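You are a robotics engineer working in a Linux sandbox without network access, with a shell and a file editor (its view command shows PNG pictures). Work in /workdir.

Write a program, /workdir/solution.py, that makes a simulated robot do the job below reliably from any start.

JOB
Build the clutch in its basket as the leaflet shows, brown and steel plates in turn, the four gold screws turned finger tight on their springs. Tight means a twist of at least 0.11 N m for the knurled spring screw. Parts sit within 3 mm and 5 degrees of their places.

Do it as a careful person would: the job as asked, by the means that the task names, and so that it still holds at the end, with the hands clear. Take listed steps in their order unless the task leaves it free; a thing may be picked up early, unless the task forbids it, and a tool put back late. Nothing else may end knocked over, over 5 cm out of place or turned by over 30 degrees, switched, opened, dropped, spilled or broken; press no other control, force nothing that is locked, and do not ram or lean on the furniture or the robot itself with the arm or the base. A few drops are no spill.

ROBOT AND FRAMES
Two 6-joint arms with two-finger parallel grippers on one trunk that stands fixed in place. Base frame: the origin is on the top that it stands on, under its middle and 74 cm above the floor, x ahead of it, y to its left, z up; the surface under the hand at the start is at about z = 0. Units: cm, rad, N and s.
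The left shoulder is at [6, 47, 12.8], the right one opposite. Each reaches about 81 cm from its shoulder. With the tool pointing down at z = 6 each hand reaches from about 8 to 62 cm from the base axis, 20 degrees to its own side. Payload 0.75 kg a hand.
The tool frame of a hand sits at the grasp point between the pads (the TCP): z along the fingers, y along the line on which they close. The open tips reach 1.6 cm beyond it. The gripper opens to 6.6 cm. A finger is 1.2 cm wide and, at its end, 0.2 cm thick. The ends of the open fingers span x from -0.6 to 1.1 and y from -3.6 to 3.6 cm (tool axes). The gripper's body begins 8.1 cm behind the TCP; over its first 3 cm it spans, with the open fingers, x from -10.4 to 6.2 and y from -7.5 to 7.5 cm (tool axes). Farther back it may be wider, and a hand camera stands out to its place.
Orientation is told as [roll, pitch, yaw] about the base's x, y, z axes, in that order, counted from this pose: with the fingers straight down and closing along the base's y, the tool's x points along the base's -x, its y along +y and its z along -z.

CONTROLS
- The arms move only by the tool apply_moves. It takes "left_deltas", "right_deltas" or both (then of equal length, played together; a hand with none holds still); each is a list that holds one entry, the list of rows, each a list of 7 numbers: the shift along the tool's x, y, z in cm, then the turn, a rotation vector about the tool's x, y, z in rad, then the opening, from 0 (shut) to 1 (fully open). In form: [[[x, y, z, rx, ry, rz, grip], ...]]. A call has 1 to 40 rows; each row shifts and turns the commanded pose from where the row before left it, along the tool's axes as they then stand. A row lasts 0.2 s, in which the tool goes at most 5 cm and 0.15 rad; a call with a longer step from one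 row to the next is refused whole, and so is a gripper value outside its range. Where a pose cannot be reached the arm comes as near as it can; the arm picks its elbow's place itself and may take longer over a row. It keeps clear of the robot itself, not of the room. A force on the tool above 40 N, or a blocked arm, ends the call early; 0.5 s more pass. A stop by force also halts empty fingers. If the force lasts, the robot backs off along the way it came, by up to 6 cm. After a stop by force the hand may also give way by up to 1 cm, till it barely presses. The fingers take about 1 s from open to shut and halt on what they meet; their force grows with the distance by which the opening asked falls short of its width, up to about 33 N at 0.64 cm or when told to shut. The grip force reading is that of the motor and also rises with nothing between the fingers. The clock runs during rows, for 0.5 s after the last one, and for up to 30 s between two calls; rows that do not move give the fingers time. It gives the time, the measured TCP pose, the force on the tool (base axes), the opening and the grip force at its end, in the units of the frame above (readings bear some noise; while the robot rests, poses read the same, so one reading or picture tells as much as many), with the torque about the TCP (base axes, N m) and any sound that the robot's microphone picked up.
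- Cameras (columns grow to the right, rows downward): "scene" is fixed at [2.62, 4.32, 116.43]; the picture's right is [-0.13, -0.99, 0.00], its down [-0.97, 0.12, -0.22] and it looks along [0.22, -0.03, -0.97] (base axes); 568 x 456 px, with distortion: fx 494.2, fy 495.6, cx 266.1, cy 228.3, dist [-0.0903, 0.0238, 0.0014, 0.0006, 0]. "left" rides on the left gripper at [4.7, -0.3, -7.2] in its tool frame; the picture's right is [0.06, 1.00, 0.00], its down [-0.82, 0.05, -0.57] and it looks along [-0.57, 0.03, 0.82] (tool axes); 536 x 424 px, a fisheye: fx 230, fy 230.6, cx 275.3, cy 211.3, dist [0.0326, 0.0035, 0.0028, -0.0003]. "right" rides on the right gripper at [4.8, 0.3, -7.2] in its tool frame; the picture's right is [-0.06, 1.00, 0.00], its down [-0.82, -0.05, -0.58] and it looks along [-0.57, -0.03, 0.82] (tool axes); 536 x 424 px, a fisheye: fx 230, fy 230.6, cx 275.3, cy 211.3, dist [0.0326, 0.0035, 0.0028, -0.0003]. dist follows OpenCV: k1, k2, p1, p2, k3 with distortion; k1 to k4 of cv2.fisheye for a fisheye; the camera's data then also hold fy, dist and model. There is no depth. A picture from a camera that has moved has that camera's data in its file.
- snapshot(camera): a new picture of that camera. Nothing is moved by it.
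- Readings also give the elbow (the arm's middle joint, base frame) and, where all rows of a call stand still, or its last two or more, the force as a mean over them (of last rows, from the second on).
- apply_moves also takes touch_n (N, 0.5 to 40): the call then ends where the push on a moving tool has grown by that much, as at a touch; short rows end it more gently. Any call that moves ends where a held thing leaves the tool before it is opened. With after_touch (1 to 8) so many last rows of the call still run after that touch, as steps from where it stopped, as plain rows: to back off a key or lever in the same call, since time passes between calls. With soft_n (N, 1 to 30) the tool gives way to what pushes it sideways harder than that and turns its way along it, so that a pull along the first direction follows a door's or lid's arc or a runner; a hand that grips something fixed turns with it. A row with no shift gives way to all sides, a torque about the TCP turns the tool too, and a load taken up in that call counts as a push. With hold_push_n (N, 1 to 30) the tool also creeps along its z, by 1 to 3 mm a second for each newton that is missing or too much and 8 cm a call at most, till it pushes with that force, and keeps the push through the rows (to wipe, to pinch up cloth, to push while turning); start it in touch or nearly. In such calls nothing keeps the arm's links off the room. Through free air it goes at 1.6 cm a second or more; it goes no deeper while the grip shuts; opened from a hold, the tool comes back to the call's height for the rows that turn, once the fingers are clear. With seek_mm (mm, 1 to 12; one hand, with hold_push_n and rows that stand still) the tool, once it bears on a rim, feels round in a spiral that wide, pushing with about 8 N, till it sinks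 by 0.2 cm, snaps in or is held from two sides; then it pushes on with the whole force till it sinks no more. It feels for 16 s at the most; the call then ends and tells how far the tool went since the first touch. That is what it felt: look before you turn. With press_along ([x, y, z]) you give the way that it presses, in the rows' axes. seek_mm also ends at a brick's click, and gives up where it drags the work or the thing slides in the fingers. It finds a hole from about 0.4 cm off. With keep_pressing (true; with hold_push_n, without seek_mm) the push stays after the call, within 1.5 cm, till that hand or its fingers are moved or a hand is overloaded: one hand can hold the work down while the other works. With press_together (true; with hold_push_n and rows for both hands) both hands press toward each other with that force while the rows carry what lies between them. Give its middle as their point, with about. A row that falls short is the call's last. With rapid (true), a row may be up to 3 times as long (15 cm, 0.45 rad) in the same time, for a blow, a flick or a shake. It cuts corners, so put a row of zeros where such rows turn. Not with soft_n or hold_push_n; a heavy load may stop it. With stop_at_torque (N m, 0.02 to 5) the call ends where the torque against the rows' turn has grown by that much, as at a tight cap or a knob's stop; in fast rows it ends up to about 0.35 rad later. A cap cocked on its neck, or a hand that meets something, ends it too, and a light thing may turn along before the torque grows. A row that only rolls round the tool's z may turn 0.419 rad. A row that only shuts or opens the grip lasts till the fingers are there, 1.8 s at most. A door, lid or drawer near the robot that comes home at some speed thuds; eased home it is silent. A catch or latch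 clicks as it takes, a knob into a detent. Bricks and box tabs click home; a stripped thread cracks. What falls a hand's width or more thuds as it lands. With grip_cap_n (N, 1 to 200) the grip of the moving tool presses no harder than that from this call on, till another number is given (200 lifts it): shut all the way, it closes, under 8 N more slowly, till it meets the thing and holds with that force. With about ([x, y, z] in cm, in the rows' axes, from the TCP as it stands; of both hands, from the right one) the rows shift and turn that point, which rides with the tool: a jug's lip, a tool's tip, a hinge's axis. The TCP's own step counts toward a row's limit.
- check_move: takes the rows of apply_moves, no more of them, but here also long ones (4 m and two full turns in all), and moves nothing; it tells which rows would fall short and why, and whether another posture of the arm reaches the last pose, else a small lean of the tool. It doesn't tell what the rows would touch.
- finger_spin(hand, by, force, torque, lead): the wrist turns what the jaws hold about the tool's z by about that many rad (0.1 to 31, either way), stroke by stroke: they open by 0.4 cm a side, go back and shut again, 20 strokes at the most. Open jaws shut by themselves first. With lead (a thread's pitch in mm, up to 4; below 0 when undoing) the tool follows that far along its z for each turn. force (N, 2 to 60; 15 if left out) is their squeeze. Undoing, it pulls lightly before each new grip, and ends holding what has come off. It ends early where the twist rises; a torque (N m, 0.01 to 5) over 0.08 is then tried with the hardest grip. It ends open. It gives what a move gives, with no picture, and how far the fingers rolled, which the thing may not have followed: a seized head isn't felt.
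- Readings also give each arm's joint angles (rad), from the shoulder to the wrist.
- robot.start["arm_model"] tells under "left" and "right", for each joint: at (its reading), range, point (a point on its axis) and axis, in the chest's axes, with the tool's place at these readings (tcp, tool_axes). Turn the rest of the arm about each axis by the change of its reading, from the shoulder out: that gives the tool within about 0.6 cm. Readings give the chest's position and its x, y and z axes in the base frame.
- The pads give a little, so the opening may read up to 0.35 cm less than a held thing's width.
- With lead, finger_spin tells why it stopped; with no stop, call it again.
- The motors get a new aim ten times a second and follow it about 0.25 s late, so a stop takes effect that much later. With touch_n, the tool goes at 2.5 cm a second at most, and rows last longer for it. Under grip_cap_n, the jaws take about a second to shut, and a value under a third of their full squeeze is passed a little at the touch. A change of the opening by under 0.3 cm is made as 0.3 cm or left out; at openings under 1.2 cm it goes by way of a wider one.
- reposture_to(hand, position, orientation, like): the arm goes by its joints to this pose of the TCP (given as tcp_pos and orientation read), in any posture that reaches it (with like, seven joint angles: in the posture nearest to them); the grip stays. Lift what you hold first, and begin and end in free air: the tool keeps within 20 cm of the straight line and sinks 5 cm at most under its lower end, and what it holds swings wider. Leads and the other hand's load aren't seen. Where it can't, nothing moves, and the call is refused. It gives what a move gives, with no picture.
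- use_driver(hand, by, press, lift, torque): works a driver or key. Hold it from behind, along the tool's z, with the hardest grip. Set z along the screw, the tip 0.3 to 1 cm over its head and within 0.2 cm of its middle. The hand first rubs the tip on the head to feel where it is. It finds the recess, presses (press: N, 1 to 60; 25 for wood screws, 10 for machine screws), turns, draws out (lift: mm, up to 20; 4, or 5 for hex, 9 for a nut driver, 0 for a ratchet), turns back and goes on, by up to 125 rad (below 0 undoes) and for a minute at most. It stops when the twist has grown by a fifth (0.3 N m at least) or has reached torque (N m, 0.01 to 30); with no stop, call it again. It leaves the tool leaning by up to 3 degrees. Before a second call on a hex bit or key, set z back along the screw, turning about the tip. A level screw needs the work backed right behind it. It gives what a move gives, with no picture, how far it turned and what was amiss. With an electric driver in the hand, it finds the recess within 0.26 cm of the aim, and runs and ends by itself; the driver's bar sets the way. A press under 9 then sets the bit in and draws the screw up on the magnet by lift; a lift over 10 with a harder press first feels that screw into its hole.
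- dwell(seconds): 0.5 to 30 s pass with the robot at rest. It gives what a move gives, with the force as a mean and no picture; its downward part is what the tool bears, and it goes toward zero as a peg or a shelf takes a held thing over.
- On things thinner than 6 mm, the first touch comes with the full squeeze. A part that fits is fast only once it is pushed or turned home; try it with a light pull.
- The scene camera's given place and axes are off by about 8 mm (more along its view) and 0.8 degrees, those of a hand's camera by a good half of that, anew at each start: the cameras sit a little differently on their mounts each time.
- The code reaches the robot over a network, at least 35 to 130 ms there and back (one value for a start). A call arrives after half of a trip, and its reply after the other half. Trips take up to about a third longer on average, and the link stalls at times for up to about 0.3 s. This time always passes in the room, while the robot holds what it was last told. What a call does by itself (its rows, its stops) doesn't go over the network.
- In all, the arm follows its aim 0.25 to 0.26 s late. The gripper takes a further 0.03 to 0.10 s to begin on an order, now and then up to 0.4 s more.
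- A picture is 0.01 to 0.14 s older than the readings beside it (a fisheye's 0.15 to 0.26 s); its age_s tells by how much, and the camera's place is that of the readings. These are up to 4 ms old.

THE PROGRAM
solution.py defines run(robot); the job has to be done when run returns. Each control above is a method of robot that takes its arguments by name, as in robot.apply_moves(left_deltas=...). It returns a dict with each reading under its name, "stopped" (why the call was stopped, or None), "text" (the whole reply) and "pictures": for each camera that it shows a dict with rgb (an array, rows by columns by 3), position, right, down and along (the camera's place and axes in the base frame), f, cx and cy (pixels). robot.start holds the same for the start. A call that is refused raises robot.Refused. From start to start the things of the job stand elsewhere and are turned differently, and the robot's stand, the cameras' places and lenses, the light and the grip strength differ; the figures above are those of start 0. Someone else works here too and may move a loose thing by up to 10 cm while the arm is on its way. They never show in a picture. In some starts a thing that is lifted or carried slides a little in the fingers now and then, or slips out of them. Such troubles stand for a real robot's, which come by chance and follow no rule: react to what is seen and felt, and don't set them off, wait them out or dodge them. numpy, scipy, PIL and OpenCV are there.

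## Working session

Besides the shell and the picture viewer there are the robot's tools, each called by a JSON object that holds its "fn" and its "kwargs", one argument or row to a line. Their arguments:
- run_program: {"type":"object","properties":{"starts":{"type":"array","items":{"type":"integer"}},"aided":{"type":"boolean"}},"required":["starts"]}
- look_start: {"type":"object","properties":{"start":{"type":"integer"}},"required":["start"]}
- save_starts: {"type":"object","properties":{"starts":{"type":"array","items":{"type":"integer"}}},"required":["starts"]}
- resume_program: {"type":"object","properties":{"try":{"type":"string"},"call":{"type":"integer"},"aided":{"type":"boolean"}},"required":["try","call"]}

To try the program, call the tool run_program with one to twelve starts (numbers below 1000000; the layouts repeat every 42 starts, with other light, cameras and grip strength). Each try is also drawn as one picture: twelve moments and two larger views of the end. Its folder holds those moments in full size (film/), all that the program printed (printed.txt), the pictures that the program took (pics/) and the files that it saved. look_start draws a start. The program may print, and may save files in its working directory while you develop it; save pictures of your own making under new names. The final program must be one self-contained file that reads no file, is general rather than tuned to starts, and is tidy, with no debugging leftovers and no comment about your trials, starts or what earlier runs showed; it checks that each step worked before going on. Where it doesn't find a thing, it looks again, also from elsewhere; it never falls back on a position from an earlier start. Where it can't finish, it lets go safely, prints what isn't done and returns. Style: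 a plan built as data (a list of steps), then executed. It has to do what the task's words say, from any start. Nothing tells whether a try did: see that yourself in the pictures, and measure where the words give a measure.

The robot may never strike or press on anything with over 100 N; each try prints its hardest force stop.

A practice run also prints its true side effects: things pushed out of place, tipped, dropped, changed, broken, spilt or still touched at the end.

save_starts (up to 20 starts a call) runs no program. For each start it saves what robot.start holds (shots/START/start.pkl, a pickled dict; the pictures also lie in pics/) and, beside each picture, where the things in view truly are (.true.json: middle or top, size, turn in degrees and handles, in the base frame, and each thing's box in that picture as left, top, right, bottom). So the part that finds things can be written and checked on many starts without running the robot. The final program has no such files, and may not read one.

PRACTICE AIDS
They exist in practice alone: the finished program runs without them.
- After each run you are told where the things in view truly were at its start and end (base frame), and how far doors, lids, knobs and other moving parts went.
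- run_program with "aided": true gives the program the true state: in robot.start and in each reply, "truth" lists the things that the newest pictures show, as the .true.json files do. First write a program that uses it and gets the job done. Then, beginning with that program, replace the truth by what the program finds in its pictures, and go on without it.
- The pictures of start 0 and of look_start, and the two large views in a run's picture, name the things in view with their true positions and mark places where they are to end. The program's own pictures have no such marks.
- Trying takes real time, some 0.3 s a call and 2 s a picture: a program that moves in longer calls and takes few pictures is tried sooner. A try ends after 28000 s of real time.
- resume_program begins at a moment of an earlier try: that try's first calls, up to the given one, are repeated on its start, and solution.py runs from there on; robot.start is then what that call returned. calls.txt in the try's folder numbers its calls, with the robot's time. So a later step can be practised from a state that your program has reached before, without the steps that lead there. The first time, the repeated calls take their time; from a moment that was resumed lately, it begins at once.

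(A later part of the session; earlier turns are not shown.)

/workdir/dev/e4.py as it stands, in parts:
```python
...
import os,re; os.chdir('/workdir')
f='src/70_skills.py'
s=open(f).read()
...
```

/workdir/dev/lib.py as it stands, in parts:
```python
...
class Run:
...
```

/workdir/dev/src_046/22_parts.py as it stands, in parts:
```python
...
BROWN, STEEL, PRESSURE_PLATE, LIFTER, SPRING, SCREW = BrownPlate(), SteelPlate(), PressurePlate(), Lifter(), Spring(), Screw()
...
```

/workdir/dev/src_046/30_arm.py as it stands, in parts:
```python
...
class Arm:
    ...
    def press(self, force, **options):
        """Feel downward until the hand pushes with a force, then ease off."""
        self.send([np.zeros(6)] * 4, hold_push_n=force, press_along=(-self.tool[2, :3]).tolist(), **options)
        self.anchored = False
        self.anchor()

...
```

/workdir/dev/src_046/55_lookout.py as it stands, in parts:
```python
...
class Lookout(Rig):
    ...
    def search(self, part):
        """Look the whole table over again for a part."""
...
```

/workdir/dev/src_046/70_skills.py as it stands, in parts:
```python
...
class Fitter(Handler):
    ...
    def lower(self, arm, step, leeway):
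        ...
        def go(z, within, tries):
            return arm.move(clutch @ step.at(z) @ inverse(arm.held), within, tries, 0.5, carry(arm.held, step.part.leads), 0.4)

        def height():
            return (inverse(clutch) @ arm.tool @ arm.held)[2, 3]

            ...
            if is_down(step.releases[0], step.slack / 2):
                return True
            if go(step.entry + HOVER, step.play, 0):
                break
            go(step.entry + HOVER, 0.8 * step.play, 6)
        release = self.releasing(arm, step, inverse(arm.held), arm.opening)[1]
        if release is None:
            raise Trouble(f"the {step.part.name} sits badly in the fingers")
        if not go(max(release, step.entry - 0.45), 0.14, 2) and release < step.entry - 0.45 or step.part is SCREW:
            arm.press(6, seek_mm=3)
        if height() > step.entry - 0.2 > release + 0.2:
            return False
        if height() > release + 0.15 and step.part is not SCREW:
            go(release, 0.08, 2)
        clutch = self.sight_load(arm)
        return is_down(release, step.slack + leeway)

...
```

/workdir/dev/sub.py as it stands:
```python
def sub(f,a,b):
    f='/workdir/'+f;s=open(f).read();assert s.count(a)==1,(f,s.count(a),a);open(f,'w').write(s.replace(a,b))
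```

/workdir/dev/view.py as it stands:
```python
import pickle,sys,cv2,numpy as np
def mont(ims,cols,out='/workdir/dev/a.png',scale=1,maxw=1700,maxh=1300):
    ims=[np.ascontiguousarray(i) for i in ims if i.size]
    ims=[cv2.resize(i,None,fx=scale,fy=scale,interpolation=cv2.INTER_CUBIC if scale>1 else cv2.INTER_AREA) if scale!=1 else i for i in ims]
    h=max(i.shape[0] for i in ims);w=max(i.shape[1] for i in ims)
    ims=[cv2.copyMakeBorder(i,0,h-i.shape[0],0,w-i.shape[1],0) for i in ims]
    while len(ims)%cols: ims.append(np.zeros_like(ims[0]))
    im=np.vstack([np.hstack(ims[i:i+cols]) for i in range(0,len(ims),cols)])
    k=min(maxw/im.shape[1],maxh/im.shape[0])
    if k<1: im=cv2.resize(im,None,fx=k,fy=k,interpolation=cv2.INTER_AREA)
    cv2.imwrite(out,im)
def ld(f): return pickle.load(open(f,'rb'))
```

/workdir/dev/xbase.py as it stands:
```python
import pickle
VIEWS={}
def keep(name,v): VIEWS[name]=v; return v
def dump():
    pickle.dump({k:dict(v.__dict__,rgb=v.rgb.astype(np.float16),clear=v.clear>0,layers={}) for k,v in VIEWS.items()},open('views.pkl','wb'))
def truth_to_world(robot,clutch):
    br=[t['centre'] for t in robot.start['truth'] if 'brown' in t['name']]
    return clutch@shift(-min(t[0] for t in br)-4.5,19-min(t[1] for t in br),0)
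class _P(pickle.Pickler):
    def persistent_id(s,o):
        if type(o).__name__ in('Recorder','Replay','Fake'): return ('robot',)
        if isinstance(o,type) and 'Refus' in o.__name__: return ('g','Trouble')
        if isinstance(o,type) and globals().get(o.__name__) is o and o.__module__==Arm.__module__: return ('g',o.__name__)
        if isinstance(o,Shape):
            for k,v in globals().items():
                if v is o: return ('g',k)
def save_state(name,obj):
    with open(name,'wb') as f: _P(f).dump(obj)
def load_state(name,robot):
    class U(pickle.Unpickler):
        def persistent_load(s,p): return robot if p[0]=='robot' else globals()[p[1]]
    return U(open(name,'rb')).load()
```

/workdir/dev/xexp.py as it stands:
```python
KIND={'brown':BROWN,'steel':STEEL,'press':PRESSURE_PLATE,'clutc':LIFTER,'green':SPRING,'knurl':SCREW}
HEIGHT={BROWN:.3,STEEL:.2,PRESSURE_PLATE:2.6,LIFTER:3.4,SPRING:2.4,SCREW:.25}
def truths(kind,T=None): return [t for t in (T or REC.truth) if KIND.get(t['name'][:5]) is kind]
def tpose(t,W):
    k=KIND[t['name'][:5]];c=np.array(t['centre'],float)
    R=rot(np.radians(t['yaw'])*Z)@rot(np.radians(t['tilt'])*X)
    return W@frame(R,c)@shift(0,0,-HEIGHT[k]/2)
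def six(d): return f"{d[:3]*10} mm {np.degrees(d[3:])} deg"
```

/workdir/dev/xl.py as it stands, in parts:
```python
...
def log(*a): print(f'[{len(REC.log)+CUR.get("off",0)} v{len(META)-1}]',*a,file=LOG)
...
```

```bash
cd /workdir/runs; grep -E "settled|=====" 047_start29703/log.txt | grep -A1 "spring" | cut -c1-150; awk '/===== tightening screw 2/,/===== screw 3/' 047_start29703/log.txt | grep -v anchor | cut -c1-140; grep -B8 -A6 "passed its limit" 047_start30002/log.txt | cut -c1-220;  grep -B4 -A4 "cannot reach" 047_start30002/log.txt | cut -c1-200
```

```text
[452 v110] ===== spring 1 t 724.0 cpu 49
[531 v123] settled (0.4 0.7 0.6 mm|-0.9 0.6 0.0) 0.90 0.88 0.88 0.71 0.35 0.35 0.27 n50 truth err [ 0.6 -0.1  0.1] tilt 0/1 yaw 34
[531 v123] ===== spring 2 t 843.4 cpu 52
[567 v131] settled (0.5 -0.2 -0.1 mm|-2.3 -2.4 0.0) 0.82 0.84 0.86 0.61 0.31 0.38 0.28 n51 truth err [-0.1  0.3 -0.6] tilt 0/3 yaw -138
[567 v131] ===== spring 3 t 897.4 cpu 54
[608 v140] settled (-0.1 0.1 1.2 mm|-2.0 1.4 0.0) 0.90 0.88 0.88 0.69 0.39 0.36 0.28 n51 truth err [0.2 0.5 0.6] tilt 0/2 yaw 45
[608 v140] ===== spring 4 t 960.0 cpu 56
[646 v148] settled (-0.5 0.5 1.7 mm|4.8 0.9 0.0) 0.88 0.76 0.80 0.35 0.35 0.28 0.24 n52 truth err [-0.2 -0.5  1.2] tilt 0/5 yaw 53
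[903 v179] ===== tightening screw 2 t 1479.3 cpu 76
[906 v180]  clutch (0.1 -0.0 -0.3 mm|-0.0 -0.0 0.1) 0.84/0.83 n190
[913 v180] stroke made 297 res 0 tw 0.05 turned 298 gf 30.2 off [0.  0.2 0.3] 
[917 v180] stroke made 297 res 0 tw 0.01 turned 298 gf 29.9 off [ 0.7  0.3 -0.6] 
[921 v180] stroke made 297 res 0 tw 0.03 turned 301 gf 30.3 off [ 0.3  0.5 -2. ] 
[925 v180] stroke made 297 res 0 tw 0.06 turned 300 gf 30.1 off [-0.2  0.6 -2.9] 
[931 v180] stroke made 297 res 0 tw 0.04 turned 301 gf 30.9 off [ 0.3  0.7 -2.3] 
[935 v180] stroke made 297 res 0 tw 0.01 turned 300 gf 30.0 off [ 0.1  1.2 -4.1] 
[940 v180] stroke made 297 res 0 tw 0.02 turned 301 gf 30.7 off [-0.8  0.7 -3. ] 
[944 v180] TROUBLE the left arm was stopped: stopped in row 3 (left hand): the torque grew by the amount asked; the commanded pose is now th
[947 v180] stroke made 51 res 1 tw -0.40 turned 55 gf 30.0 off [ 1.  -0.   0.3] 
[951 v180] stroke made 90 res 0 tw 0.21 turned 3 gf 30.3 off [ 0.3 -0.1  1.9] 
[956 v180] stroke made 90 res 0 tw 0.22 turned 1 gf 30.1 off [ 0.8 -0.7  0.5] 
[960 v180] stroke made 90 res 0 tw 0.21 turned 0 gf 30.6 off [-0.5  0.3  0.9] 
[963 v180] TROUBLE the screw's head slid out of the fingers in ['carry_out', 'advance', 'tighten', 'g', 'stroke'] 0.85 0.84 n62
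[971 v181]  clutch (-0.1 0.2 -0.2 mm|-0.0 -0.0 -0.0) 0.87/0.87 n182
[976 v181] TROUBLE the left arm was stopped: stopped in row 2 (left hand): the torque grew by the amount asked; the commanded pose is now th
[979 v181] stroke made 4 res 1 tw -0.28 turned -1 gf 30.0 off [-0.3  0.2  0.4] 
[983 v181] stroke made 91 res 0 tw 0.20 turned 1 gf 30.2 off [0.3 0.3 0.8] 
[987 v181] stroke made 90 res 0 tw 0.22 turned 0 gf 30.3 off [ 0.8 -0.8  1.8] 
[993 v181] stroke made 90 res 0 tw 0.17 turned 1 gf 30.3 off [-0.4  0.9 -0.2] 
[995 v181] TROUBLE the screw's head slid out of the fingers in ['carry_out', 'advance', 'tighten', 'g', 'stroke'] 0.85 0.84 n62
[1003 v182]  clutch (-0.1 0.1 -0.2 mm|-0.0 0.2 0.1) 0.95/0.94 n145
[1010 v182] TROUBLE the right arm was stopped: stopped in row 3 (right hand): the torque grew by the amount asked; the commanded pose is now
[1013 v182] stroke made 9 res 1 tw -0.25 turned 0 gf 30.3 off [-0.1  1.1  1.2] 
[1018 v182] stroke made 90 res 0 tw 0.01 turned 0 gf 30.0 off [-0.5  1.3 -1.9] 
[1023 v182] stroke made 91 res 0 tw 0.13 turned 0 gf 30.1 off [0.1 0.8 0.5] 
[1027 v182] stroke made 90 res 0 tw 0.07 turned 0 gf 30.8 off [0.2 0.  1.9] 
[1032 v182] stroke made 90 res 0 tw 0.09 turned 1 gf 30.3 off [-0.5  0.6  1. ] 
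[1036 v182] stroke made 90 res 0 tw 0.07 turned 0 gf 30.3 off [ 0.2  1.1 -0.9] 
[1044 v182] stroke made 90 res 0 tw 0.12 turned 0 gf 29.9 off [-0.3  0.2  0.6] 
[1048 v182] stroke made 90 res 0 tw 0.07 turned 0 gf 30.1 off [-0.7  0.5 -0.1] 
[1057 v182] stroke made 90 res 0 tw 0.08 turned 0 gf 30.2 off [-0.7  0.7 -0.9] 
[1061 v182] stroke made 90 res 0 tw 0.10 turned 1 gf 30.3 off [ 0.3  0.6 -1.1] 
[1067 v182] stroke made 90 res 0 tw 0.06 turned 0 gf 30.0 off [-0.8  0.3 -0.3] 
[1068 v182] ===== screw 3 t 1747.6 cpu 78
[860 v187] hold (-0.0 0.0 0.2 mm|-0.4 -0.9 0.0) w 1.42 [9] max 0.78 n55 truth err [-0.1  0.8  0.2] tilt 1/1 yaw 120
[860 v187]  clutch (-0.0 0.5 -0.7 mm|-0.2 0.1 -0.0) 0.90/0.90 n177 part at (0.8 0.8 111.7 mm|0.1 0.6 0.4)
[863 v188] hold (0.1 -0.0 -0.2 mm|0.5 -0.8 -0.1) w 1.42 [9] max 0.76 n55 truth err [0.5 0.4 0.4] tilt 1/2 yaw 120
[863 v188]  clutch (0.4 0.4 -0.5 mm|-0.2 0.1 -0.0) 0.87/0.86 n161 part at (-0.0 0.7 105.7 mm|0.1 1.9 -0.1)
[870 v189] hold (-0.1 -0.1 0.2 mm|0.7 -4.0 -0.1) w 1.42 [9] max 0.71 n55 truth err [0.3 0.6 0.1] tilt 1/5 yaw 120
[870 v189]  clutch (0.2 0.8 -0.3 mm|-0.2 0.0 0.1) 0.87/0.87 n151 part at (-0.9 -1.5 105.2 mm|-0.6 4.5 0.0)
[875 v190] hold (0.1 0.1 -0.4 mm|-0.5 4.0 0.1) w 1.42 [9] max 0.75 n55 truth err [ 0.6  0.9 -0.2] tilt 5/4 yaw 120
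[875 v190]  clutch (0.2 0.7 -0.2 mm|-0.1 -0.1 -0.1) 0.88/0.89 n142 part at (0.6 -0.1 105.8 mm|0.9 -3.9 0.1)
[882 v190] TROUBLE the right arm was stopped: stopped in row 4 (right hand): the force on the tool passed its limit at 40 N (the readings are from after the stop); the commanded pose is now the measured one in ['go', 'g'
[886 v190] anchor left True moved [-2.   0.5 -1.3]
[887 v190] INSERT right slope 0.14
[889 v191] hold (-0.4 -0.1 0.2 mm|-0.4 0.2 0.0) w 1.42 [9] max 0.76 n55 truth err [ 0.4  0.3 -0.1] tilt 1/0 yaw 121
[889 v191]  clutch (-0.2 0.5 -0.8 mm|-0.2 0.1 0.0) 0.91/0.92 n195 part at (-1.5 0.2 124.5 mm|-0.0 -0.4 -0.1)
[896 v192] hold (-0.1 -0.1 0.1 mm|1.0 -2.5 -0.1) w 1.42 [9] max 0.73 n54 truth err [0.8 0.5 0.3] tilt 1/3 yaw 121
[896 v192]  clutch (0.8 0.9 -0.3 mm|-0.1 -0.1 0.0) 0.86/0.87 n160 part at (-0.9 -0.7 106.5 mm|0.3 3.2 0.1)
[577 v145]  clutch (0.1 0.6 -0.5 mm|-0.0 -0.0 -0.0) 0.87/0.89 n151 part at (2.1 3.1 62.5 mm|18.6 -10.1 0.7)
[577 v145] lowered False
[580 v146] hold (-0.1 0.0 -0.6 mm|0.7 1.2 0.3) w 1.65 [9] max 0.75 n44 truth err [ 0.4  1.  -7.7] tilt 1/23 yaw 173
[580 v146]  clutch (-0.1 0.5 -0.3 mm|-0.0 -0.0 -0.0) 0.83/0.87 n173 part at (1.7 2.6 101.5 mm|20.1 -10.2 0.9)
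[580 v146] TROUBLE the right arm cannot reach a pose in ['g', 'lower', 'go', 'g', 'move'] [9] max 0.75 n44
[583 v146] anchor left True moved [-1.7  1.1 -1. ]
[584 v146] INSERT right slope 0.30
[586 v147] hold (0.7 -0.1 1.7 mm|-1.1 -4.7 -0.4) w 1.65 [9] max 0.66 n44 truth err [ 2.1  0.6 -6.5] tilt 22/5 yaw -70
[586 v147]  clutch (-0.3 -0.0 -0.3 mm|0.0 0.1 0.1) 0.79/0.79 n231 part at (1.3 -0.0 114.9 mm|1.3 -4.8 -0.6)
```

```bash
cd /workdir/dev; python - <<'EOF'
from lib import *
R=Run('047_start30002')
for i in range(862,884):
    n,k,r=R.log[i]
    d=k.get('right_deltas')
    print(i,n,d and (len(d[0]),np.round(np.sum(d[0],0)[:3],2)),{a:b for a,b in k.items() if 'deltas' not in a and a not in('like','position','orientation','press_along')},r.get('right_tcp_pos'),r.get('right_force'),(r.get('stopped') or '')[:50])
EOF
sed -n '/===== spring 3/,/===== spring 4/p' ../runs/047_start30002/log.txt | grep -v anchor | cut -c1-150
```

```text
862 snapshot None {'camera': 'right'} None None 
863 apply_moves (5, array([ 0.18,  0.02, -1.45])) {} [31.73, 1.47, 12.31] [9.8, 16.9, 1.2] 
864 apply_moves (3, array([-0.26,  0.03, -0.24])) {} [31.62, 1.49, 12.41] [2.0, 4.9, -2.0] 
865 apply_moves (4, array([0.1 , 0.01, 0.85])) {} [31.66, 1.67, 12.36] [4.5, 9.8, 1.8] 
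866 apply_moves (4, array([-0.05, -0.14, -0.8 ])) {} [31.65, 1.5, 12.63] [6.9, 14.5, 0.2] 
867 apply_moves (6, array([0.27, 0.12, 1.76])) {} [31.61, 1.56, 12.26] [-0.8, -3.7, 1.5] 
868 apply_moves (6, array([-0.28, -0.1 , -1.61])) {} [31.61, 1.5, 12.31] [2.1, 4.8, -2.3] 
869 snapshot None {'camera': 'right'} None None 
870 apply_moves (6, array([ 0.2 ,  0.3 , -0.11])) {} [31.61, 1.63, 12.6] [8.8, 16.5, 1.4] 
871 apply_moves (5, array([ 0.21, -0.06,  1.44])) {} [31.53, 1.67, 12.5] [1.5, 3.3, 3.5] 
872 apply_moves (3, array([ 0.02, -0.12,  0.11])) {} [31.51, 1.46, 12.24] [-1.7, -2.9, 1.1] 
873 apply_moves (6, array([-0.42,  0.12, -1.64])) {} [31.53, 1.6, 12.42] [2.6, 6.3, -3.4] 
874 snapshot None {'camera': 'right'} None None 
875 apply_moves (6, array([ 0.09, -0.14,  1.39])) {} [31.44, 1.62, 12.33] [-8.0, -14.9, -3.8] 
876 apply_moves (5, array([-0.12,  0.05, -1.48])) {} [31.6, 1.74, 12.63] [6.4, 15.3, 0.3] 
877 apply_moves (6, array([ 0.33, -0.05,  1.6 ])) {} [31.58, 1.59, 12.54] [-0.9, -2.0, 1.9] 
878 apply_moves (3, array([0.01, 0.15, 0.1 ])) {} [31.57, 1.6, 12.19] [-6.0, -12.6, -2.3] 
879 apply_moves (6, array([-0.32,  0.07, -1.76])) {} [31.61, 1.85, 12.58] [3.1, 5.5, -2.0] 
880 apply_moves (6, array([ 0.3 , -0.17,  1.61])) {} [31.57, 1.66, 12.49] [-2.2, -5.8, 0.8] 
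881 apply_moves (4, array([-0.01,  0.1 ,  0.76])) {} [31.65, 1.64, 11.76] [2.8, 7.7, 2.4] stopped in row 4 (right hand): the force on the to
882 reposture_to None {'hand': 'right'} [31.65, 1.64, 11.76] [-3.2, -7.4, -3.9] 
883 apply_moves (3, array([0., 0., 0.])) {} [31.65, 1.6, 11.77] [-2.9, -6.2, -2.3] 
[546 v138] ===== spring 3 t 840.0 cpu 67
[551 v140] locate spring [ 42.3 -28.8   1.3] score 0.84 truth err [1.  0.4 0.9] tilt 0/4 yaw 157
[551 v140] route 0.1 direct
[551 v140] PICK spring right [ 42.3 -28.8   1.3] slope 0.12 upper True table False open 3.3
[555 v141] spot (-0.5 0.6 -0.3 mm|1.7 0.7 0.0) 0.83 0.83 n58 truth err [0.7 0.7 0.5] tilt 0/2 yaw 157
[563 v141] grasp right w 1.66 of 1.7 miss (-0.2 -0.0 -1.6 mm|0.1 0.6 0.0)
[565 v142] hold (0.4 -0.1 0.6 mm|0.3 0.2 -0.0) w 1.66 [9] max 0.85 n52 truth err [0.6 1.2 0.7] tilt 1/2 yaw 158
[565 v142] INSERT right slope 0.11
[567 v143] hold (-0.1 0.0 -0.0 mm|0.1 1.1 -0.0) w 1.66 [9] max 0.74 n53 truth err [-0.2  1.2  0.2] tilt 1/1 yaw 173
[567 v143]  clutch (-0.2 0.6 -0.5 mm|-0.1 0.1 0.0) 0.81/0.83 n189 part at (0.0 0.8 109.6 mm|1.1 -0.4 0.2)
[572 v144] hold (-0.1 -0.0 0.1 mm|-0.1 -0.0 -0.0) w 1.66 [9] max 0.74 n53 truth err [-0.1  0.6 -0.1] tilt 1/0 yaw 173
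[572 v144]  clutch (-0.2 0.8 -0.2 mm|0.1 0.0 0.0) 0.85/0.88 n154 part at (0.1 0.0 95.2 mm|-0.3 -0.1 0.0)
[576 v144] press (4.0 -0.2 25.8 mm|0.1 -0.6 0.0) ): it sank and bears again, or is held fro
[577 v145] hold (-2.5 0.6 0.1 mm|0.6 21.0 0.6) w 1.65 [162] max 0.59 n56 truth err [ 0.1  0.9 -7.8] tilt 0/21 yaw 173
[577 v145]  clutch (0.1 0.6 -0.5 mm|-0.0 -0.0 -0.0) 0.87/0.89 n151 part at (2.1 3.1 62.5 mm|18.6 -10.1 0.7)
[577 v145] lowered False
[580 v146] hold (-0.1 0.0 -0.6 mm|0.7 1.2 0.3) w 1.65 [9] max 0.75 n44 truth err [ 0.4  1.  -7.7] tilt 1/23 yaw 173
[580 v146]  clutch (-0.1 0.5 -0.3 mm|-0.0 -0.0 -0.0) 0.83/0.87 n173 part at (1.7 2.6 101.5 mm|20.1 -10.2 0.9)
[580 v146] TROUBLE the right arm cannot reach a pose in ['g', 'lower', 'go', 'g', 'move'] [9] max 0.75 n44
[584 v146] INSERT right slope 0.30
[586 v147] hold (0.7 -0.1 1.7 mm|-1.1 -4.7 -0.4) w 1.65 [9] max 0.66 n44 truth err [ 2.1  0.6 -6.5] tilt 22/5 yaw -70
[586 v147]  clutch (-0.3 -0.0 -0.3 mm|0.0 0.1 0.1) 0.79/0.79 n231 part at (1.3 -0.0 114.9 mm|1.3 -4.8 -0.6)
[594 v148] hold (-0.3 -0.1 -0.8 mm|0.3 1.8 -0.0) w 1.65 [162] max 0.62 n44 truth err [ 1.4  0.8 -7.3] tilt 17/2 yaw -69
[594 v148]  clutch (-0.5 0.2 -0.2 mm|0.0 0.1 0.0) 0.82/0.82 n230 part at (-0.6 0.7 94.9 mm|-0.3 1.9 0.0)
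[598 v149] hold (0.7 0.0 -0.3 mm|-0.0 -0.8 0.0) w 1.65 [162] max 0.55 n44 truth err [ 1.5  0.4 -7.4] tilt 19/1 yaw -69
[598 v149]  clutch (-0.2 0.2 -0.4 mm|0.0 0.0 0.1) 0.79/0.79 n229 part at (-0.2 0.2 95.0 mm|0.0 -0.6 0.1)
[603 v150] hold (-1.0 0.3 -0.4 mm|-0.7 5.0 0.1) w 1.65 [162] max 0.50 n44 truth err [ 1.8  0.9 -7.8] tilt 13/5 yaw -67
[603 v150]  clutch (-0.4 -0.0 -0.4 mm|0.0 0.0 0.0) 0.79/0.80 n223 part at (-0.8 1.1 74.6 mm|0.6 4.8 0.4)
[603 v150] lowered True
[609 v151]  clutch (-0.2 0.3 -0.3 mm|0.1 -0.0 0.1) 0.81/0.82 n292
[609 v151] settled (0.6 0.4 -1.0 mm|-0.6 -0.3 0.0) 0.93 0.89 0.93 0.86 0.86 0.59 0.59 n44 truth err [-0.5  0.5 -1.5] tilt 0/1 yaw -66
[609 v151] ===== spring 4 t 937.7 cpu 74
```

```bash
cd /workdir/dev; cat > t42.py <<'EOF'
import glob,re,collections
n=collections.Counter()
for f in sorted(glob.glob('/workdir/runs/0[34]*/log.txt')):
    if int(f.split('/')[3][:3])<32: continue
    L=[l for l in open(f).read().split('\n') if 'anchor' not in l];step=''
    for i,l in enumerate(L):
        if '=====' in l: step=l.split('===== ')[1].split(' t ')[0];k=step.split()[0] if 'plate' not in step else step.split()[-2];n[k]+=1
        if '] lowered' in l: n[k,l.split()[-1]]+=1
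        if '] press' in l and 'INSERT' in ''.join(x for x in L[max(0,i-12):i]) and k!='screw' and 'grasp' not in L[i+1]:
            n[k,'press']+=1
            low=[x for x in L[i+1:i+5] if 'lowered' in x or 'TROUBLE' in x]
            print(f.split('/')[3],step,l.split('] ')[1][:75],'|',L[i+1].split('] ',1)[1][:38],re.findall(r'truth err \[.*?\]',L[i+1]),low and low[0].split('] ')[1][:30])
print(n)
EOF
python t42.py | cut -c1-230; grep -n "def fit_held" -A26 ../src/45_finding.py
```

```text
034_start26 lifter press (-5.2 -0.2 7.4 mm|0.2 -0.8 0.3) ): it sank and bears again, or is hel | hold (0.2 -0.0 1.9 mm|0.2 -7.4 -0.0) w ['truth err [ 1.8  2.  -0.6]'] lowered False
035_start32 lifter press (1.4 0.8 9.6 mm|2.2 -0.5 1.6) None | hold (0.1 0.0 2.2 mm|-0.7 -1.7 0.2) w  ['truth err [ 1.3 -1.3 -0.7]'] lowered False
035_start32 pressure plate press (1.6 1.2 30.2 mm|-0.6 -1.1 0.2) : it sank and bears again, or is held | hold (-0.3 0.1 0.2 mm|0.2 0.2 0.6) w 2 ['truth err [-0.2 -1.2  0.6]'] lowered True
035_start34 spring 1 press (0.2 -1.1 4.3 mm|0.0 -1.7 0.0) ): it sank and bears again, or is held | hold (0.6 0.3 -0.8 mm|0.5 -6.8 -0.3) w ['truth err [ 0.6  0.9 -0.8]'] lowered False
036_start166 lifter press (0.6 -0.2 10.1 mm|-0.1 0.3 -0.2) None | hold (-0.1 0.0 0.3 mm|0.5 -3.6 -0.1) w ['truth err [ 0.8 -1.3 -1.1]'] lowered True
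036_start301 lifter press (0.8 0.3 9.3 mm|0.2 -0.4 0.2) None | hold (-0.7 -0.0 1.1 mm|0.0 -2.2 -0.0)  ['truth err [ 1.  -0.5 -0.3]'] lowered True
036_start462 lifter press (2.1 -0.2 13.3 mm|0.2 0.6 1.4) None | hold (0.2 -0.1 6.0 mm|0.3 0.2 0.1) w 1 ['truth err [ 0.4  0.4 -0.1]'] lowered True
037_start1589 spring 2 press (1.4 0.3 26.8 mm|-0.1 -0.2 0.1) ): it sank and bears again, or is hel | hold (0.8 -0.0 6.1 mm|-0.2 -2.8 0.1) w ['truth err [-1.   3.2 -3.2]'] lowered False
037_start1740 lifter press (-4.6 0.7 3.1 mm|-0.4 -0.0 -0.1) None | lowered False [] lowered False
037_start808 spring 2 press (-2.1 -0.5 25.9 mm|0.6 0.3 1.2) : it sank and bears again, or is held | hold (-1.4 -0.4 4.1 mm|-1.2 -5.9 0.7)  ['truth err [ 2.1 -2.4 -4.5]'] lowered False
038_start2143 pressure plate press (2.0 0.8 27.3 mm|-0.6 0.8 -2.0) None | hold (0.9 0.0 3.0 mm|0.5 0.4 -1.8) w 2 ['truth err [-0.9 -0.5  0.7]'] lowered True
038_start2143 spring 4 press (0.6 -1.4 19.5 mm|0.0 0.3 -0.1) ): it sank and bears again, or is hel | hold (1.0 -0.0 3.8 mm|-0.5 -6.6 0.2) w ['truth err [-1.3  2.3 -1.7]'] lowered False
038_start2316 lifter press (0.8 -0.1 13.5 mm|0.4 0.7 -1.6) None | hold (0.1 -0.2 6.0 mm|1.1 0.1 -0.1) w  ['truth err [ 0.9  1.2 -1.3]'] lowered True
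038_start2359 lifter press (-0.5 -0.3 9.6 mm|0.2 0.2 1.1) None | hold (0.5 0.1 1.5 mm|-1.1 0.3 0.0) w 1 ['truth err [ 2.  -2.  -1.9]'] lowered True
040_start174571 lifter press (-0.8 -0.5 9.5 mm|0.4 0.2 1.1) None | hold (0.0 0.1 0.9 mm|-0.7 -2.1 0.0) w  ['truth err [ 1.2  0.8 -0.8]'] lowered True
040_start45 lifter press (0.2 -0.4 10.1 mm|-0.2 0.3 -0.7) None | hold (1.0 -0.3 0.7 mm|1.5 1.0 0.3) w 1 ['truth err [ 2.7 -2.3 -2.9]'] lowered True
040_start60 pressure plate press (12.0 0.9 23.2 mm|-0.0 1.5 0.2) : it sank and bears again, or is held | hold (-1.2 -0.0 -2.1 mm|-0.2 1.7 0.5)  ['truth err [ 0.7 -0.8  0.9]'] lowered True
040_start61 lifter press (-0.6 -0.3 10.1 mm|0.1 -0.2 0.5) None | hold (0.6 0.1 1.0 mm|0.3 -0.5 -0.1) w  ['truth err [ 2.5  1.8 -1.1]'] lowered True
040_start81 lifter press (-0.7 0.1 7.3 mm|-0.0 -0.4 0.0) None | hold (-0.8 -0.1 0.3 mm|0.1 -6.6 -0.0)  ['truth err [ 0.2 -1.2 -0.9]'] lowered True
043_start308488 lifter press (1.4 1.5 7.6 mm|2.1 -0.6 -1.0) None | hold (0.6 -0.1 0.6 mm|-0.0 -0.0 0.0) w ['truth err [-0.1  1.9 -1.5]'] lowered True
043_start68310 lifter press (-0.8 0.3 8.6 mm|-0.1 0.4 -1.0) None | hold (0.3 -0.0 -0.1 mm|0.0 -2.0 0.0) w ['truth err [1.5 1.8 0.2]'] lowered True
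047_start29404 lifter press (0.9 0.9 14.3 mm|0.2 -2.9 -1.0) None | hold (-0.1 -0.1 1.9 mm|-1.2 -1.9 0.1)  ['truth err [ 1.2 -1.7 -2.2]'] lowered True
047_start30002 spring 3 press (4.0 -0.2 25.8 mm|0.1 -0.6 0.0) ): it sank and bears again, or is hel | hold (-2.5 0.6 0.1 mm|0.6 21.0 0.6) w  ['truth err [ 0.1  0.9 -7.8]'] lowered False
047_start30893 lifter press (-0.0 -0.2 8.5 mm|0.1 0.7 1.4) None | hold (-0.3 0.1 0.3 mm|-0.2 -1.7 -0.0)  ['truth err [ 0.7 -1.3 -0.6]'] lowered True
047_start30893 spring 4 press (-3.2 -0.0 16.2 mm|-0.0 -0.1 -0.1) ): it sank and bears again, or is  | hold (1.7 -0.0 2.2 mm|0.8 1.8 0.2) w 1 ['truth err [-0.1 -0.1 -1.4]'] lowered True
Counter({'screw': 206, ('screw', 'True'): 204, 'spring': 200, ('spring', 'True'): 200, 'tightening': 200, 'brown': 158, ('brown', 'True'): 157, ('steel', 'True'): 119, 'steel': 109, 'lifter': 50, ('lifter', 'True'): 50, 'pressure'
124:def fit_held(view, part, held, slides, swings):
125-    """The best fit of a part in the fingers, tried up to some steps of sliding and swinging from where it was held."""
126-    pad = view.tool @ frame(at=PAD)
127-    fits = []
128-    for slide, swing in product(range(-slides, slides + 1), range(-swings, swings + 1)):
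129-        guess = Thing(part, pad @ nudge([0.1 * slide, 0, 0.05 * slide, 0, 0.065 * swing, 0]) @ frame(at=-PAD) @ held)
130-        fit = refit(view, guess, [], pad, [0.12, 0.04, 0.07 + 0.04 * slides, 0.03, 0.06, 0.03], part.reaches)
131-        fits.append((fit.support * min(1, fit.count / 30) - 0.01 * np.hypot(slide, swing), fit))
132-    return max(fits, key=lambda entry: entry[0])[1]
133-
134-
135-def shadow_score(views, part, pose):
136-    return Shadows(views, part, carry(pose, part.core), [pose[:3, :3]]).rate(np.zeros((1, 3)))[0, 0]
137-
138-
139-def face_colour(views, part, pose, others):
140-    """How much of its usual colour the pictures show on a part's upper face."""
141-    face = carry(pose, part.face)
142-    shown = [view.shows(part.colours[0], view.project(face[in_sight(view, face, others)]))
143-             for view in views if unit(view.eye - pose[:3, 3]) @ pose[:3, 2] > 0.3]
144-    return sum(map(np.sum, shown)) / (part.coloured * sum(map(len, shown)) + 1)
145-
146-
147-def likeness(views, part, fit, others):
148-    """A score up to about 1. A plate need not stand out by its colour: it may lie on bare metal, or lean and mirror the table."""
149-    score = (1 - part.edge_share) * shadow_score(views, part, fit.pose) + part.edge_share * fit.support
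150-    if not part.folds:
```

```bash
cd /workdir/dev; cat > e.py <<'EOF'
from sub import sub
sub('src/70_skills.py','''        if not go(max(release, step.entry - 0.45), 0.14, 2) and release < step.entry - 0.45 or step.part is SCREW:
            arm.press(6, seek_mm=3)
''','''        held_up = not go(max(release, step.entry - 0.45), 0.14, 2) and height() > step.entry - 0.3
        if held_up and release < step.entry - 0.45 or step.part is SCREW:
            arm.press(6, seek_mm=3)
''')
EOF
python e.py; cd ..; python dev/build.py xbase xexp xl
```

```text
(no output)
```

{"fn": "run_program", "kwargs": {
  "starts": [31188,31483,31778,32077,32372,32668],
  "aided": true
}}

```text
start 31188: the program ran to its end; ended at 2187 s after 1276 calls; force stops 0; side effects: none; picture: runs/048_start31188/film.png
truly, at the start (base frame, cm): brown friction plate middle [23.5, 14.0, 1.5], turned -90.0 degrees; steel clutch plate middle [23.5, -24.0, 1.4], turned -90.0 degrees; brown friction plate middle [23.5, 30.0, 1.5], turned -90.0 degrees; steel clutch plate middle [23.3, -38.7, 1.4], turned -91.0 degrees; brown friction plate middle [39.5, 14.0, 1.5], turned -90.0 degrees; clutch lifter middle [40.4, -15.0, 1.7], turned 54.0 degrees; pressure plate middle [47.3, 38.4, 1.3], turned 44.0 degrees; green clutch spring middle [42.4, 0.8, 1.2], turned 10.0 degrees; green clutch spring middle [31.7, -31.9, 1.2], turned 139.0 degrees; green clutch spring middle [17.0, -14.6, 1.2], turned -2.0 degrees; green clutch spring middle [40.4, -46.4, 1.2], turned 116.0 degrees; knurled spring screw middle [17.1, -4.0, 1.0], turned 89.0 degrees; knurled spring screw middle [20.3, -24.8, 1.9], turned 45.0 degrees; knurled spring screw middle [33.6, -47.1, 1.2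], turned 40.0 degrees; knurled spring screw middle [45.2, -41.1, 1.2], turned 85.0 degrees; leaflet middle [60.2, -12.4, 13.3], turned -89.0 degrees
truly, at the end (base frame, cm): brown friction plate middle [28.0, -5.0, 4.8], turned -90.0 degrees; brown friction plate middle [28.0, -5.0, 5.8], turned -180.0 degrees; brown friction plate middle [28.0, -5.0, 5.3], turned -90.0 degrees; clutch lifter middle [28.0, -5.0, 6.3], turned 55.0 degrees; pressure plate middle [27.9, -5.0, 7.2], turned 0.0 degrees; green clutch spring middle [26.0, -3.1, 8.0], turned -5.0 degrees; green clutch spring middle [26.0, -6.9, 8.0], turned -176.0 degrees; green clutch spring middle [29.9, -3.1, 8.0], turned -7.0 degrees; green clutch spring middle [29.9, -7.0, 8.0], turned -138.0 degrees; knurled spring screw middle [29.9, -3.1, 9.4], turned 95.0 degrees; knurled spring screw middle [26.1, -3.1, 9.4], turned 44.0 degrees; knurled spring screw middle [29.9, -6.9, 9.4], turned 175.0 degrees; knurled spring screw middle [26.1, -6.9, 9.4], turned -178.0 degrees
t 2186.5 MB 551
calls 1276 pics 220 cpu 145

start 31483: the program ran to its end; ended at 2198 s after 1247 calls; force stops 0; side effects: none; picture: runs/048_start31483/film.png
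truly, at the start (base frame, cm): brown friction plate middle [23.5, 24.0, 1.5], turned -90.0 degrees; steel clutch plate middle [20.1, -12.5, 1.3], turned -89.0 degrees; brown friction plate middle [23.5, 40.0, 1.5], turned -90.0 degrees; steel clutch plate middle [23.5, -30.0, 1.4], turned -90.0 degrees; brown friction plate middle [39.5, 24.0, 1.5], turned -90.0 degrees; clutch lifter middle [35.6, -23.6, 1.7], turned 17.0 degrees; pressure plate middle [43.8, 52.4, 1.3], turned 144.0 degrees; green clutch spring middle [39.1, -7.1, 1.2], turned 116.0 degrees; green clutch spring middle [34.1, -27.9, 1.2], turned 168.0 degrees; green clutch spring middle [46.3, 6.1, 1.2], turned 17.0 degrees; green clutch spring middle [46.8, -0.3, 1.2], turned 175.0 degrees; knurled spring screw middle [30.6, -5.7, 0.9], turned -3.0 degrees; knurled spring screw middle [17.7, -20.2, 0.9], turned 101.0 degrees; knurled spring screw middle [16.0, -21.5, 1.2], turned 18.0 degrees; leaflet middle [62.6, 11.2, 13.3], turned -91.0 degrees
truly, at the end (base frame, cm): brown friction plate middle [28.0, 5.0, 4.8], turned 180.0 degrees; brown friction plate middle [27.9, 5.0, 5.8], turned 180.0 degrees; brown friction plate middle [28.0, 5.0, 5.3], turned -180.0 degrees; clutch lifter middle [28.0, 5.0, 6.3], turned 48.0 degrees; pressure plate middle [27.9, 5.0, 7.2], turned 0.0 degrees; green clutch spring middle [29.9, 6.9, 8.0], turned 131.0 degrees; green clutch spring middle [29.8, 3.1, 8.0], turned -120.0 degrees; green clutch spring middle [26.1, 3.1, 8.0], turned -176.0 degrees; knurled spring screw middle [29.9, 3.1, 9.4], turned 79.0 degrees; knurled spring screw middle [29.9, 6.9, 9.4], turned -56.0 degrees; knurled spring screw middle [26.1, 6.9, 9.4], turned -167.0 degrees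; knurled spring screw middle [26.1, 3.1, 9.4], turned -45.0 degrees
first steel plate: the steel plate is not where it was
first steel plate: the steel plate is not where it was
t 2197.9 MB 549
calls 1247 pics 221 cpu 156

start 31778: the program ran to its end; ended at 2244 s after 1289 calls; force stops 0; side effects: none; picture: runs/048_start31778/film.png
truly, at the start (base frame, cm): brown friction plate middle [23.5, 24.0, 1.5], turned -90.0 degrees; steel clutch plate middle [23.6, -14.5, 1.4], turned -88.0 degrees; brown friction plate middle [23.5, 40.0, 1.5], turned -90.0 degrees; steel clutch plate middle [23.5, -30.0, 1.4], turned -90.0 degrees; brown friction plate middle [39.5, 24.0, 1.5], turned -90.0 degrees; clutch lifter middle [44.5, -3.9, 1.7], turned -174.0 degrees; pressure plate middle [55.5, 38.3, 1.3], turned -138.0 degrees; green clutch spring middle [33.8, -22.1, 1.2], turned 131.0 degrees; green clutch spring middle [5.3, -31.5, 1.2], turned 133.0 degrees; green clutch spring middle [47.8, 6.3, 1.2], turned 117.0 degrees; green clutch spring middle [37.3, -14.0, 1.2], turned 51.0 degrees; knurled spring screw middle [34.5, -9.0, 1.2], turned 32.0 degrees; knurled spring screw middle [23.9, -6.5, 1.2], turned -147.0 degrees; knurled spring screw middle [19.9, -29.3, 2.0], turned -65.0 degrees; knurled spring screw middle [25.5, -21.6, 1.2], turned 100.0 degrees; leaflet middle [61.4, 4.7, 13.3], turned -92.0 degrees
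truly, at the end (base frame, cm): brown friction plate middle [28.0, 5.0, 5.8], turned -180.0 degrees; brown friction plate middle [28.0, 5.0, 5.3], turned -180.0 degrees; clutch lifter middle [28.0, 5.0, 6.3], turned -123.0 degrees; pressure plate middle [28.0, 5.0, 7.2], turned 180.0 degrees; green clutch spring middle [26.0, 3.1, 8.0], turned 159.0 degrees; green clutch spring middle [29.8, 3.1, 8.0], turned -2.0 degrees; green clutch spring middle [29.9, 7.0, 8.0], turned 57.0 degrees; knurled spring screw middle [29.9, 6.9, 9.4], turned -58.0 degrees; knurled spring screw middle [29.9, 3.1, 9.4], turned 119.0 degrees; knurled spring screw middle [26.1, 3.1, 9.4], turned 0.0 degrees; knurled spring screw middle [26.1, 6.9, 9.4], turned -70.0 degrees
t 2244.0 MB 551
calls 1289 pics 230 cpu 156

start 32077: the program ran to its end; ended at 2275 s after 1345 calls; force stops 0; side effects: none; picture: runs/048_start32077/film.png
truly, at the start (base frame, cm): brown friction plate middle [28.5, 14.0, 1.5], turned -90.0 degrees; steel clutch plate middle [22.8, -23.9, 1.0], turned -86.0 degrees; brown friction plate middle [28.5, 30.0, 1.5], turned -90.0 degrees; steel clutch plate middle [25.4, -42.4, 1.4], turned -88.0 degrees; brown friction plate middle [44.5, 14.0, 1.5], turned -90.0 degrees; clutch lifter middle [17.7, -1.8, 1.7], turned 5.0 degrees; pressure plate middle [49.4, 34.6, 1.3], turned 83.0 degrees; green clutch spring middle [42.8, -33.4, 1.2], turned -169.0 degrees; green clutch spring middle [43.8, -16.5, 1.2], turned 60.0 degrees; green clutch spring middle [41.8, -29.6, 1.2], turned -65.0 degrees; green clutch spring middle [45.6, -1.2, 1.2], turned -25.0 degrees; knurled spring screw middle [49.9, -2.5, 1.2], turned -143.0 degrees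; knurled spring screw middle [23.8, -51.4, 1.2], turned -70.0 degrees; knurled spring screw middle [46.1, -12.9, 1.2], turned -71.0 degrees; knurled spring screw middle [29.5, -47.8, 0.9], turned 115.0 degrees; leaflet middle [66.1, -8.7, 13.3], turned -90.0 degrees
truly, at the end (base frame, cm): brown friction plate middle [33.0, -5.0, 4.8], turned -90.0 degrees; brown friction plate middle [33.0, -5.0, 5.8], turned -90.0 degrees; brown friction plate middle [33.0, -5.0, 5.3], turned -90.0 degrees; clutch lifter middle [33.0, -5.0, 6.3], turned -25.0 degrees; pressure plate middle [33.0, -4.9, 7.2], turned 0.0 degrees; green clutch spring middle [34.9, -6.9, 8.0], turned -80.0 degrees; green clutch spring middle [31.1, -3.1, 8.0], turned 135.0 degrees; green clutch spring middle [31.1, -6.9, 8.0], turned -37.0 degrees; green clutch spring middle [34.8, -3.1, 8.0], turned -12.0 degrees; knurled spring screw middle [31.1, -3.1, 9.4], turned 164.0 degrees; knurled spring screw middle [34.9, -6.9, 9.4], turned -109.0 degrees; knurled spring screw middle [34.9, -3.1, 9.4], turned -28.0 degrees; knurled spring screw middle [31.1, -6.9, 9.4], turned -32.0 degrees
tightening screw 2: the right arm was stopped: stopped in row 4 (right hand): the held thing left the tool; the commanded pose is now the measured one
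t 2275.1 MB 550
calls 1345 pics 220 cpu 118

start 32372: the program ran to its end; ended at 2257 s after 1278 calls; force stops 0; side effects: none; picture: runs/048_start32372/film.png
truly, at the start (base frame, cm): brown friction plate middle [23.5, 14.0, 1.5], turned -90.0 degrees; steel clutch plate middle [12.5, -23.6, 0.1], turned -89.0 degrees; brown friction plate middle [23.5, 30.0, 1.5], turned -90.0 degrees; steel clutch plate middle [23.5, -40.0, 1.4], turned -90.0 degrees; brown friction plate middle [39.5, 14.0, 1.5], turned -90.0 degrees; clutch lifter middle [47.6, 1.7, 1.7], turned -32.0 degrees; pressure plate middle [45.7, 31.0, 1.3], turned -65.0 degrees; green clutch spring middle [53.6, -41.9, 1.2], turned -82.0 degrees; green clutch spring middle [47.2, -2.9, 1.2], turned 7.0 degrees; green clutch spring middle [34.2, -18.3, 1.2], turned 14.0 degrees; green clutch spring middle [47.4, -12.9, 1.2], turned 153.0 degrees; knurled spring screw middle [34.9, -51.0, 1.2], turned -165.0 degrees; knurled spring screw middle [38.0, -42.0, 1.2], turned 77.0 degrees; knurled spring screw middle [51.2, -27.3, 1.2], turned 83.0 degrees; knurled spring screw middle [22.1, -39.3, 1.3], turned -43.0 degrees; leaflet middle [61.7, -2.1, 13.3], turned -88.0 degrees
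truly, at the end (base frame, cm): brown friction plate middle [28.0, -5.0, 4.8], turned -90.0 degrees; brown friction plate middle [28.0, -5.0, 5.8], turned 90.0 degrees; brown friction plate middle [27.9, -5.0, 5.3], turned -90.0 degrees; clutch lifter middle [28.0, -5.0, 6.3], turned -33.0 degrees; pressure plate middle [28.0, -5.0, 7.2], turned -90.0 degrees; green clutch spring middle [29.9, -6.9, 8.0], turned 21.0 degrees; green clutch spring middle [26.1, -3.1, 8.0], turned 68.0 degrees; green clutch spring middle [29.8, -3.1, 8.0], turned 27.0 degrees; green clutch spring middle [26.0, -6.9, 8.0], turned 168.0 degrees; knurled spring screw middle [29.9, -6.9, 9.4], turned 25.0 degrees; knurled spring screw middle [26.1, -6.9, 9.4], turned 166.0 degrees; knurled spring screw middle [29.9, -3.1, 9.4], turned -51.0 degrees; knurled spring screw middle [26.1, -3.1, 9.4], turned 172.0 degrees
pressure plate: the pressure plate is not where it was
t 2256.5 MB 548
calls 1278 pics 226 cpu 132

start 32668: the program ran to its end; ended at 2281 s after 1333 calls; force stops 0; side effects: none; picture: runs/048_start32668/film.png
truly, at the start (base frame, cm): brown friction plate middle [23.5, 24.0, 1.5], turned -90.0 degrees; steel clutch plate middle [21.4, -15.1, 1.4], turned -91.0 degrees; brown friction plate middle [23.5, 40.0, 1.5], turned -90.0 degrees; steel clutch plate middle [24.0, -30.1, 1.4], turned -89.0 degrees; brown friction plate middle [39.5, 24.0, 1.5], turned -90.0 degrees; clutch lifter middle [41.5, 5.2, 1.7], turned 127.0 degrees; pressure plate middle [47.1, 40.4, 1.3], turned -162.0 degrees; green clutch spring middle [33.6, -8.3, 1.2], turned 3.0 degrees; green clutch spring middle [40.8, -6.2, 1.2], turned 148.0 degrees; green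 clutch spring middle [54.1, -28.7, 1.2], turned 100.0 degrees; green clutch spring middle [35.5, -16.1, 1.2], turned 113.0 degrees; knurled spring screw middle [50.4, 5.3, 1.2], turned -18.0 degrees; knurled spring screw middle [37.6, -39.1, 1.2], turned -33.0 degrees; knurled spring screw middle [32.8, -27.0, 1.2], turned 140.0 degrees; knurled spring screw middle [35.8, -19.8, 1.2], turned 174.0 degrees; leaflet middle [62.8, 3.4, 13.3], turned -91.0 degrees
truly, at the end (base frame, cm): brown friction plate middle [28.0, 5.0, 4.8], turned -180.0 degrees; brown friction plate middle [28.0, 5.0, 5.8], turned 179.0 degrees; brown friction plate middle [28.0, 4.9, 5.3], turned 180.0 degrees; clutch lifter middle [28.0, 5.0, 6.3], turned 124.0 degrees; pressure plate middle [28.0, 5.1, 7.2], turned 90.0 degrees; green clutch spring middle [26.1, 3.1, 8.0], turned -12.0 degrees; green clutch spring middle [29.8, 6.9, 8.0], turned 74.0 degrees; green clutch spring middle [29.9, 3.2, 8.0], turned -172.0 degrees; knurled spring screw middle [29.9, 6.9, 9.4], turned -18.0 degrees; knurled spring screw middle [29.9, 3.1, 9.4], turned 18.0 degrees; knurled spring screw middle [26.1, 3.1, 9.4], turned 137.0 degrees; knurled spring screw middle [26.1, 6.9, 9.4], turned 180.0 degrees
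second brown plate: the left arm was stopped: stopped in row 14 (left hand): the held thing left the tool; the commanded pose is now the measured one
spring 1: the spring is not where it was
spring 3: the spring is not where it was
t 2280.6 MB 549
calls 1333 pics 232 cpu 141
```

```bash
cd /workdir/dev; cat > chk.py <<'EOF'
import glob,re,sys
import numpy as np
for f in sorted(glob.glob('/workdir/runs/%s*/log.txt'%sys.argv[1])):
    steps=open(f).read().split('===== ')[2:];notes=[];tw=[];rel=[]
    for s in steps:
        L=s.split('\n');name=L[0].split(' t ')[0]
        if name.startswith('tight'):
            S=[(int(re.search(r'turned (-?\d+)',l)[1]),float(re.search(r'tw (-?[\d.]+)',l)[1])) for l in L if 'stroke made' in l]
            tw.append('%.2f'%np.mean(sorted(t for _,t in S)[-3:]))
            if max(abs(a) for a,_ in S[-3:])>6: notes.append((name,S[-5:]))
        else:
            S=[l for l in L if 'settled' in l and 'truth err' in l]
            e=[float(x) for x in S[-1].split('truth err [')[1].split(']')[0].split()] if S else [99]
            if max(map(abs,e))>3.2 or int(re.search(r'tilt (\d+)',S[-1])[1])>5: notes.append((name,S[-1:]))
            if 'brown' in name or 'steel' in name: rel+=[L[i-1].split('part at (')[1].split()[2][:2] for i,l in enumerate(L) if 'lowered True' in l]
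    print(f.split('/')[3],len(steps),'tw',*tw,'rel',*rel,notes or 'ok')
EOF
python chk.py 047; python chk.py 048; awk '/===== tightening screw 2/,/===== screw 3/' ../runs/048_start32077/log.txt | grep -v anchor | cut -c1-130 | sed -n 8,24p
```

```text
047_start29404 19 tw 0.18 0.12 0.15 0.21 rel 68 63 70 69 70 ok
047_start29703 19 tw 0.14 0.22 0.21 0.22 rel 69 71 68 69 68 ok
047_start30002 19 tw 0.27 0.22 0.20 0.23 rel 67 66 69 69 66 ok
047_start30299 19 tw 0.25 0.13 0.22 0.24 rel 64 63 69 65 68 ok
047_start30598 19 tw 0.17 0.14 0.22 0.15 rel 66 69 67 71 68 ok
047_start30893 19 tw 0.20 0.21 0.15 0.27 rel 67 70 68 67 70 ok
048_start31188 19 tw 0.16 0.14 0.18 0.21 rel 69 70 69 69 68 ok
048_start31483 19 tw 0.17 0.25 0.28 0.28 rel 68 69 69 69 68 ok
048_start31778 19 tw 0.16 0.20 0.10 0.16 rel 67 64 67 70 68 ok
048_start32077 19 tw 0.18 0.18 0.19 0.23 rel 68 66 66 68 67 ok
048_start32372 19 tw 0.18 0.22 0.24 0.17 rel 71 68 69 67 68 ok
048_start32668 19 tw 0.17 0.11 0.22 0.24 rel 68 69 68 72 69 ok
[939 v182] stroke made 297 res 0 tw 0.06 turned 302 gf 32.9 off [0.1 1.1 2.5] 
[944 v182] stroke made 297 res 0 tw 0.04 turned 299 gf 32.9 off [ 0.4  2.4 -1.2] 
[947 v182] TROUBLE the right arm was stopped: stopped in row 3 (right hand): the torque grew by the amount asked; the commanded po
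[950 v182] stroke made 33 res 1 tw -0.32 turned 17 gf 33.6 off [ 0.2 -0.3  1.2] 
[954 v182] stroke made 90 res 0 tw 0.19 turned 18 gf 33.2 off [0.3 0.1 1.4] 
[958 v182] stroke made 90 res 0 tw 0.20 turned 0 gf 33.1 off [0.4 0.3 2.4] 
[963 v182] stroke made 90 res 0 tw 0.16 turned 1 gf 33.4 off [ 0.2 -0.7 -0.2] 
[965 v182] TROUBLE the right arm was stopped: stopped in row 4 (right hand): the held thing left the tool; the commanded pose is n
[974 v183]  clutch (-0.4 0.1 -0.2 mm|-0.0 0.2 -0.1) 0.96/0.97 n140
[980 v183] TROUBLE the right arm was stopped: stopped in row 2 (right hand): the torque grew by the amount asked; the commanded po
[983 v183] stroke made 5 res 1 tw -0.28 turned 0 gf 33.0 off [0.3 0.4 0.4] 
[987 v183] stroke made 91 res 0 tw 0.06 turned 0 gf 32.9 off [0.9 0.4 1. ] 
[991 v183] stroke made 90 res 0 tw 0.06 turned 1 gf 33.4 off [0.2 0.6 1.3] 
[995 v183] stroke made 90 res 0 tw 0.13 turned 0 gf 33.3 off [0.7 1.5 1.6] 
[1001 v183] stroke made 90 res 0 tw 0.13 turned 0 gf 33.2 off [0.4 0.6 1.4] 
[1005 v183] stroke made 91 res 0 tw 0.16 turned 1 gf 33.3 off [0.4 1.2 1.7] 
[1010 v183] stroke made 90 res 0 tw 0.15 turned 0 gf 33.5 off [0.7 1.9 3.1] 
```

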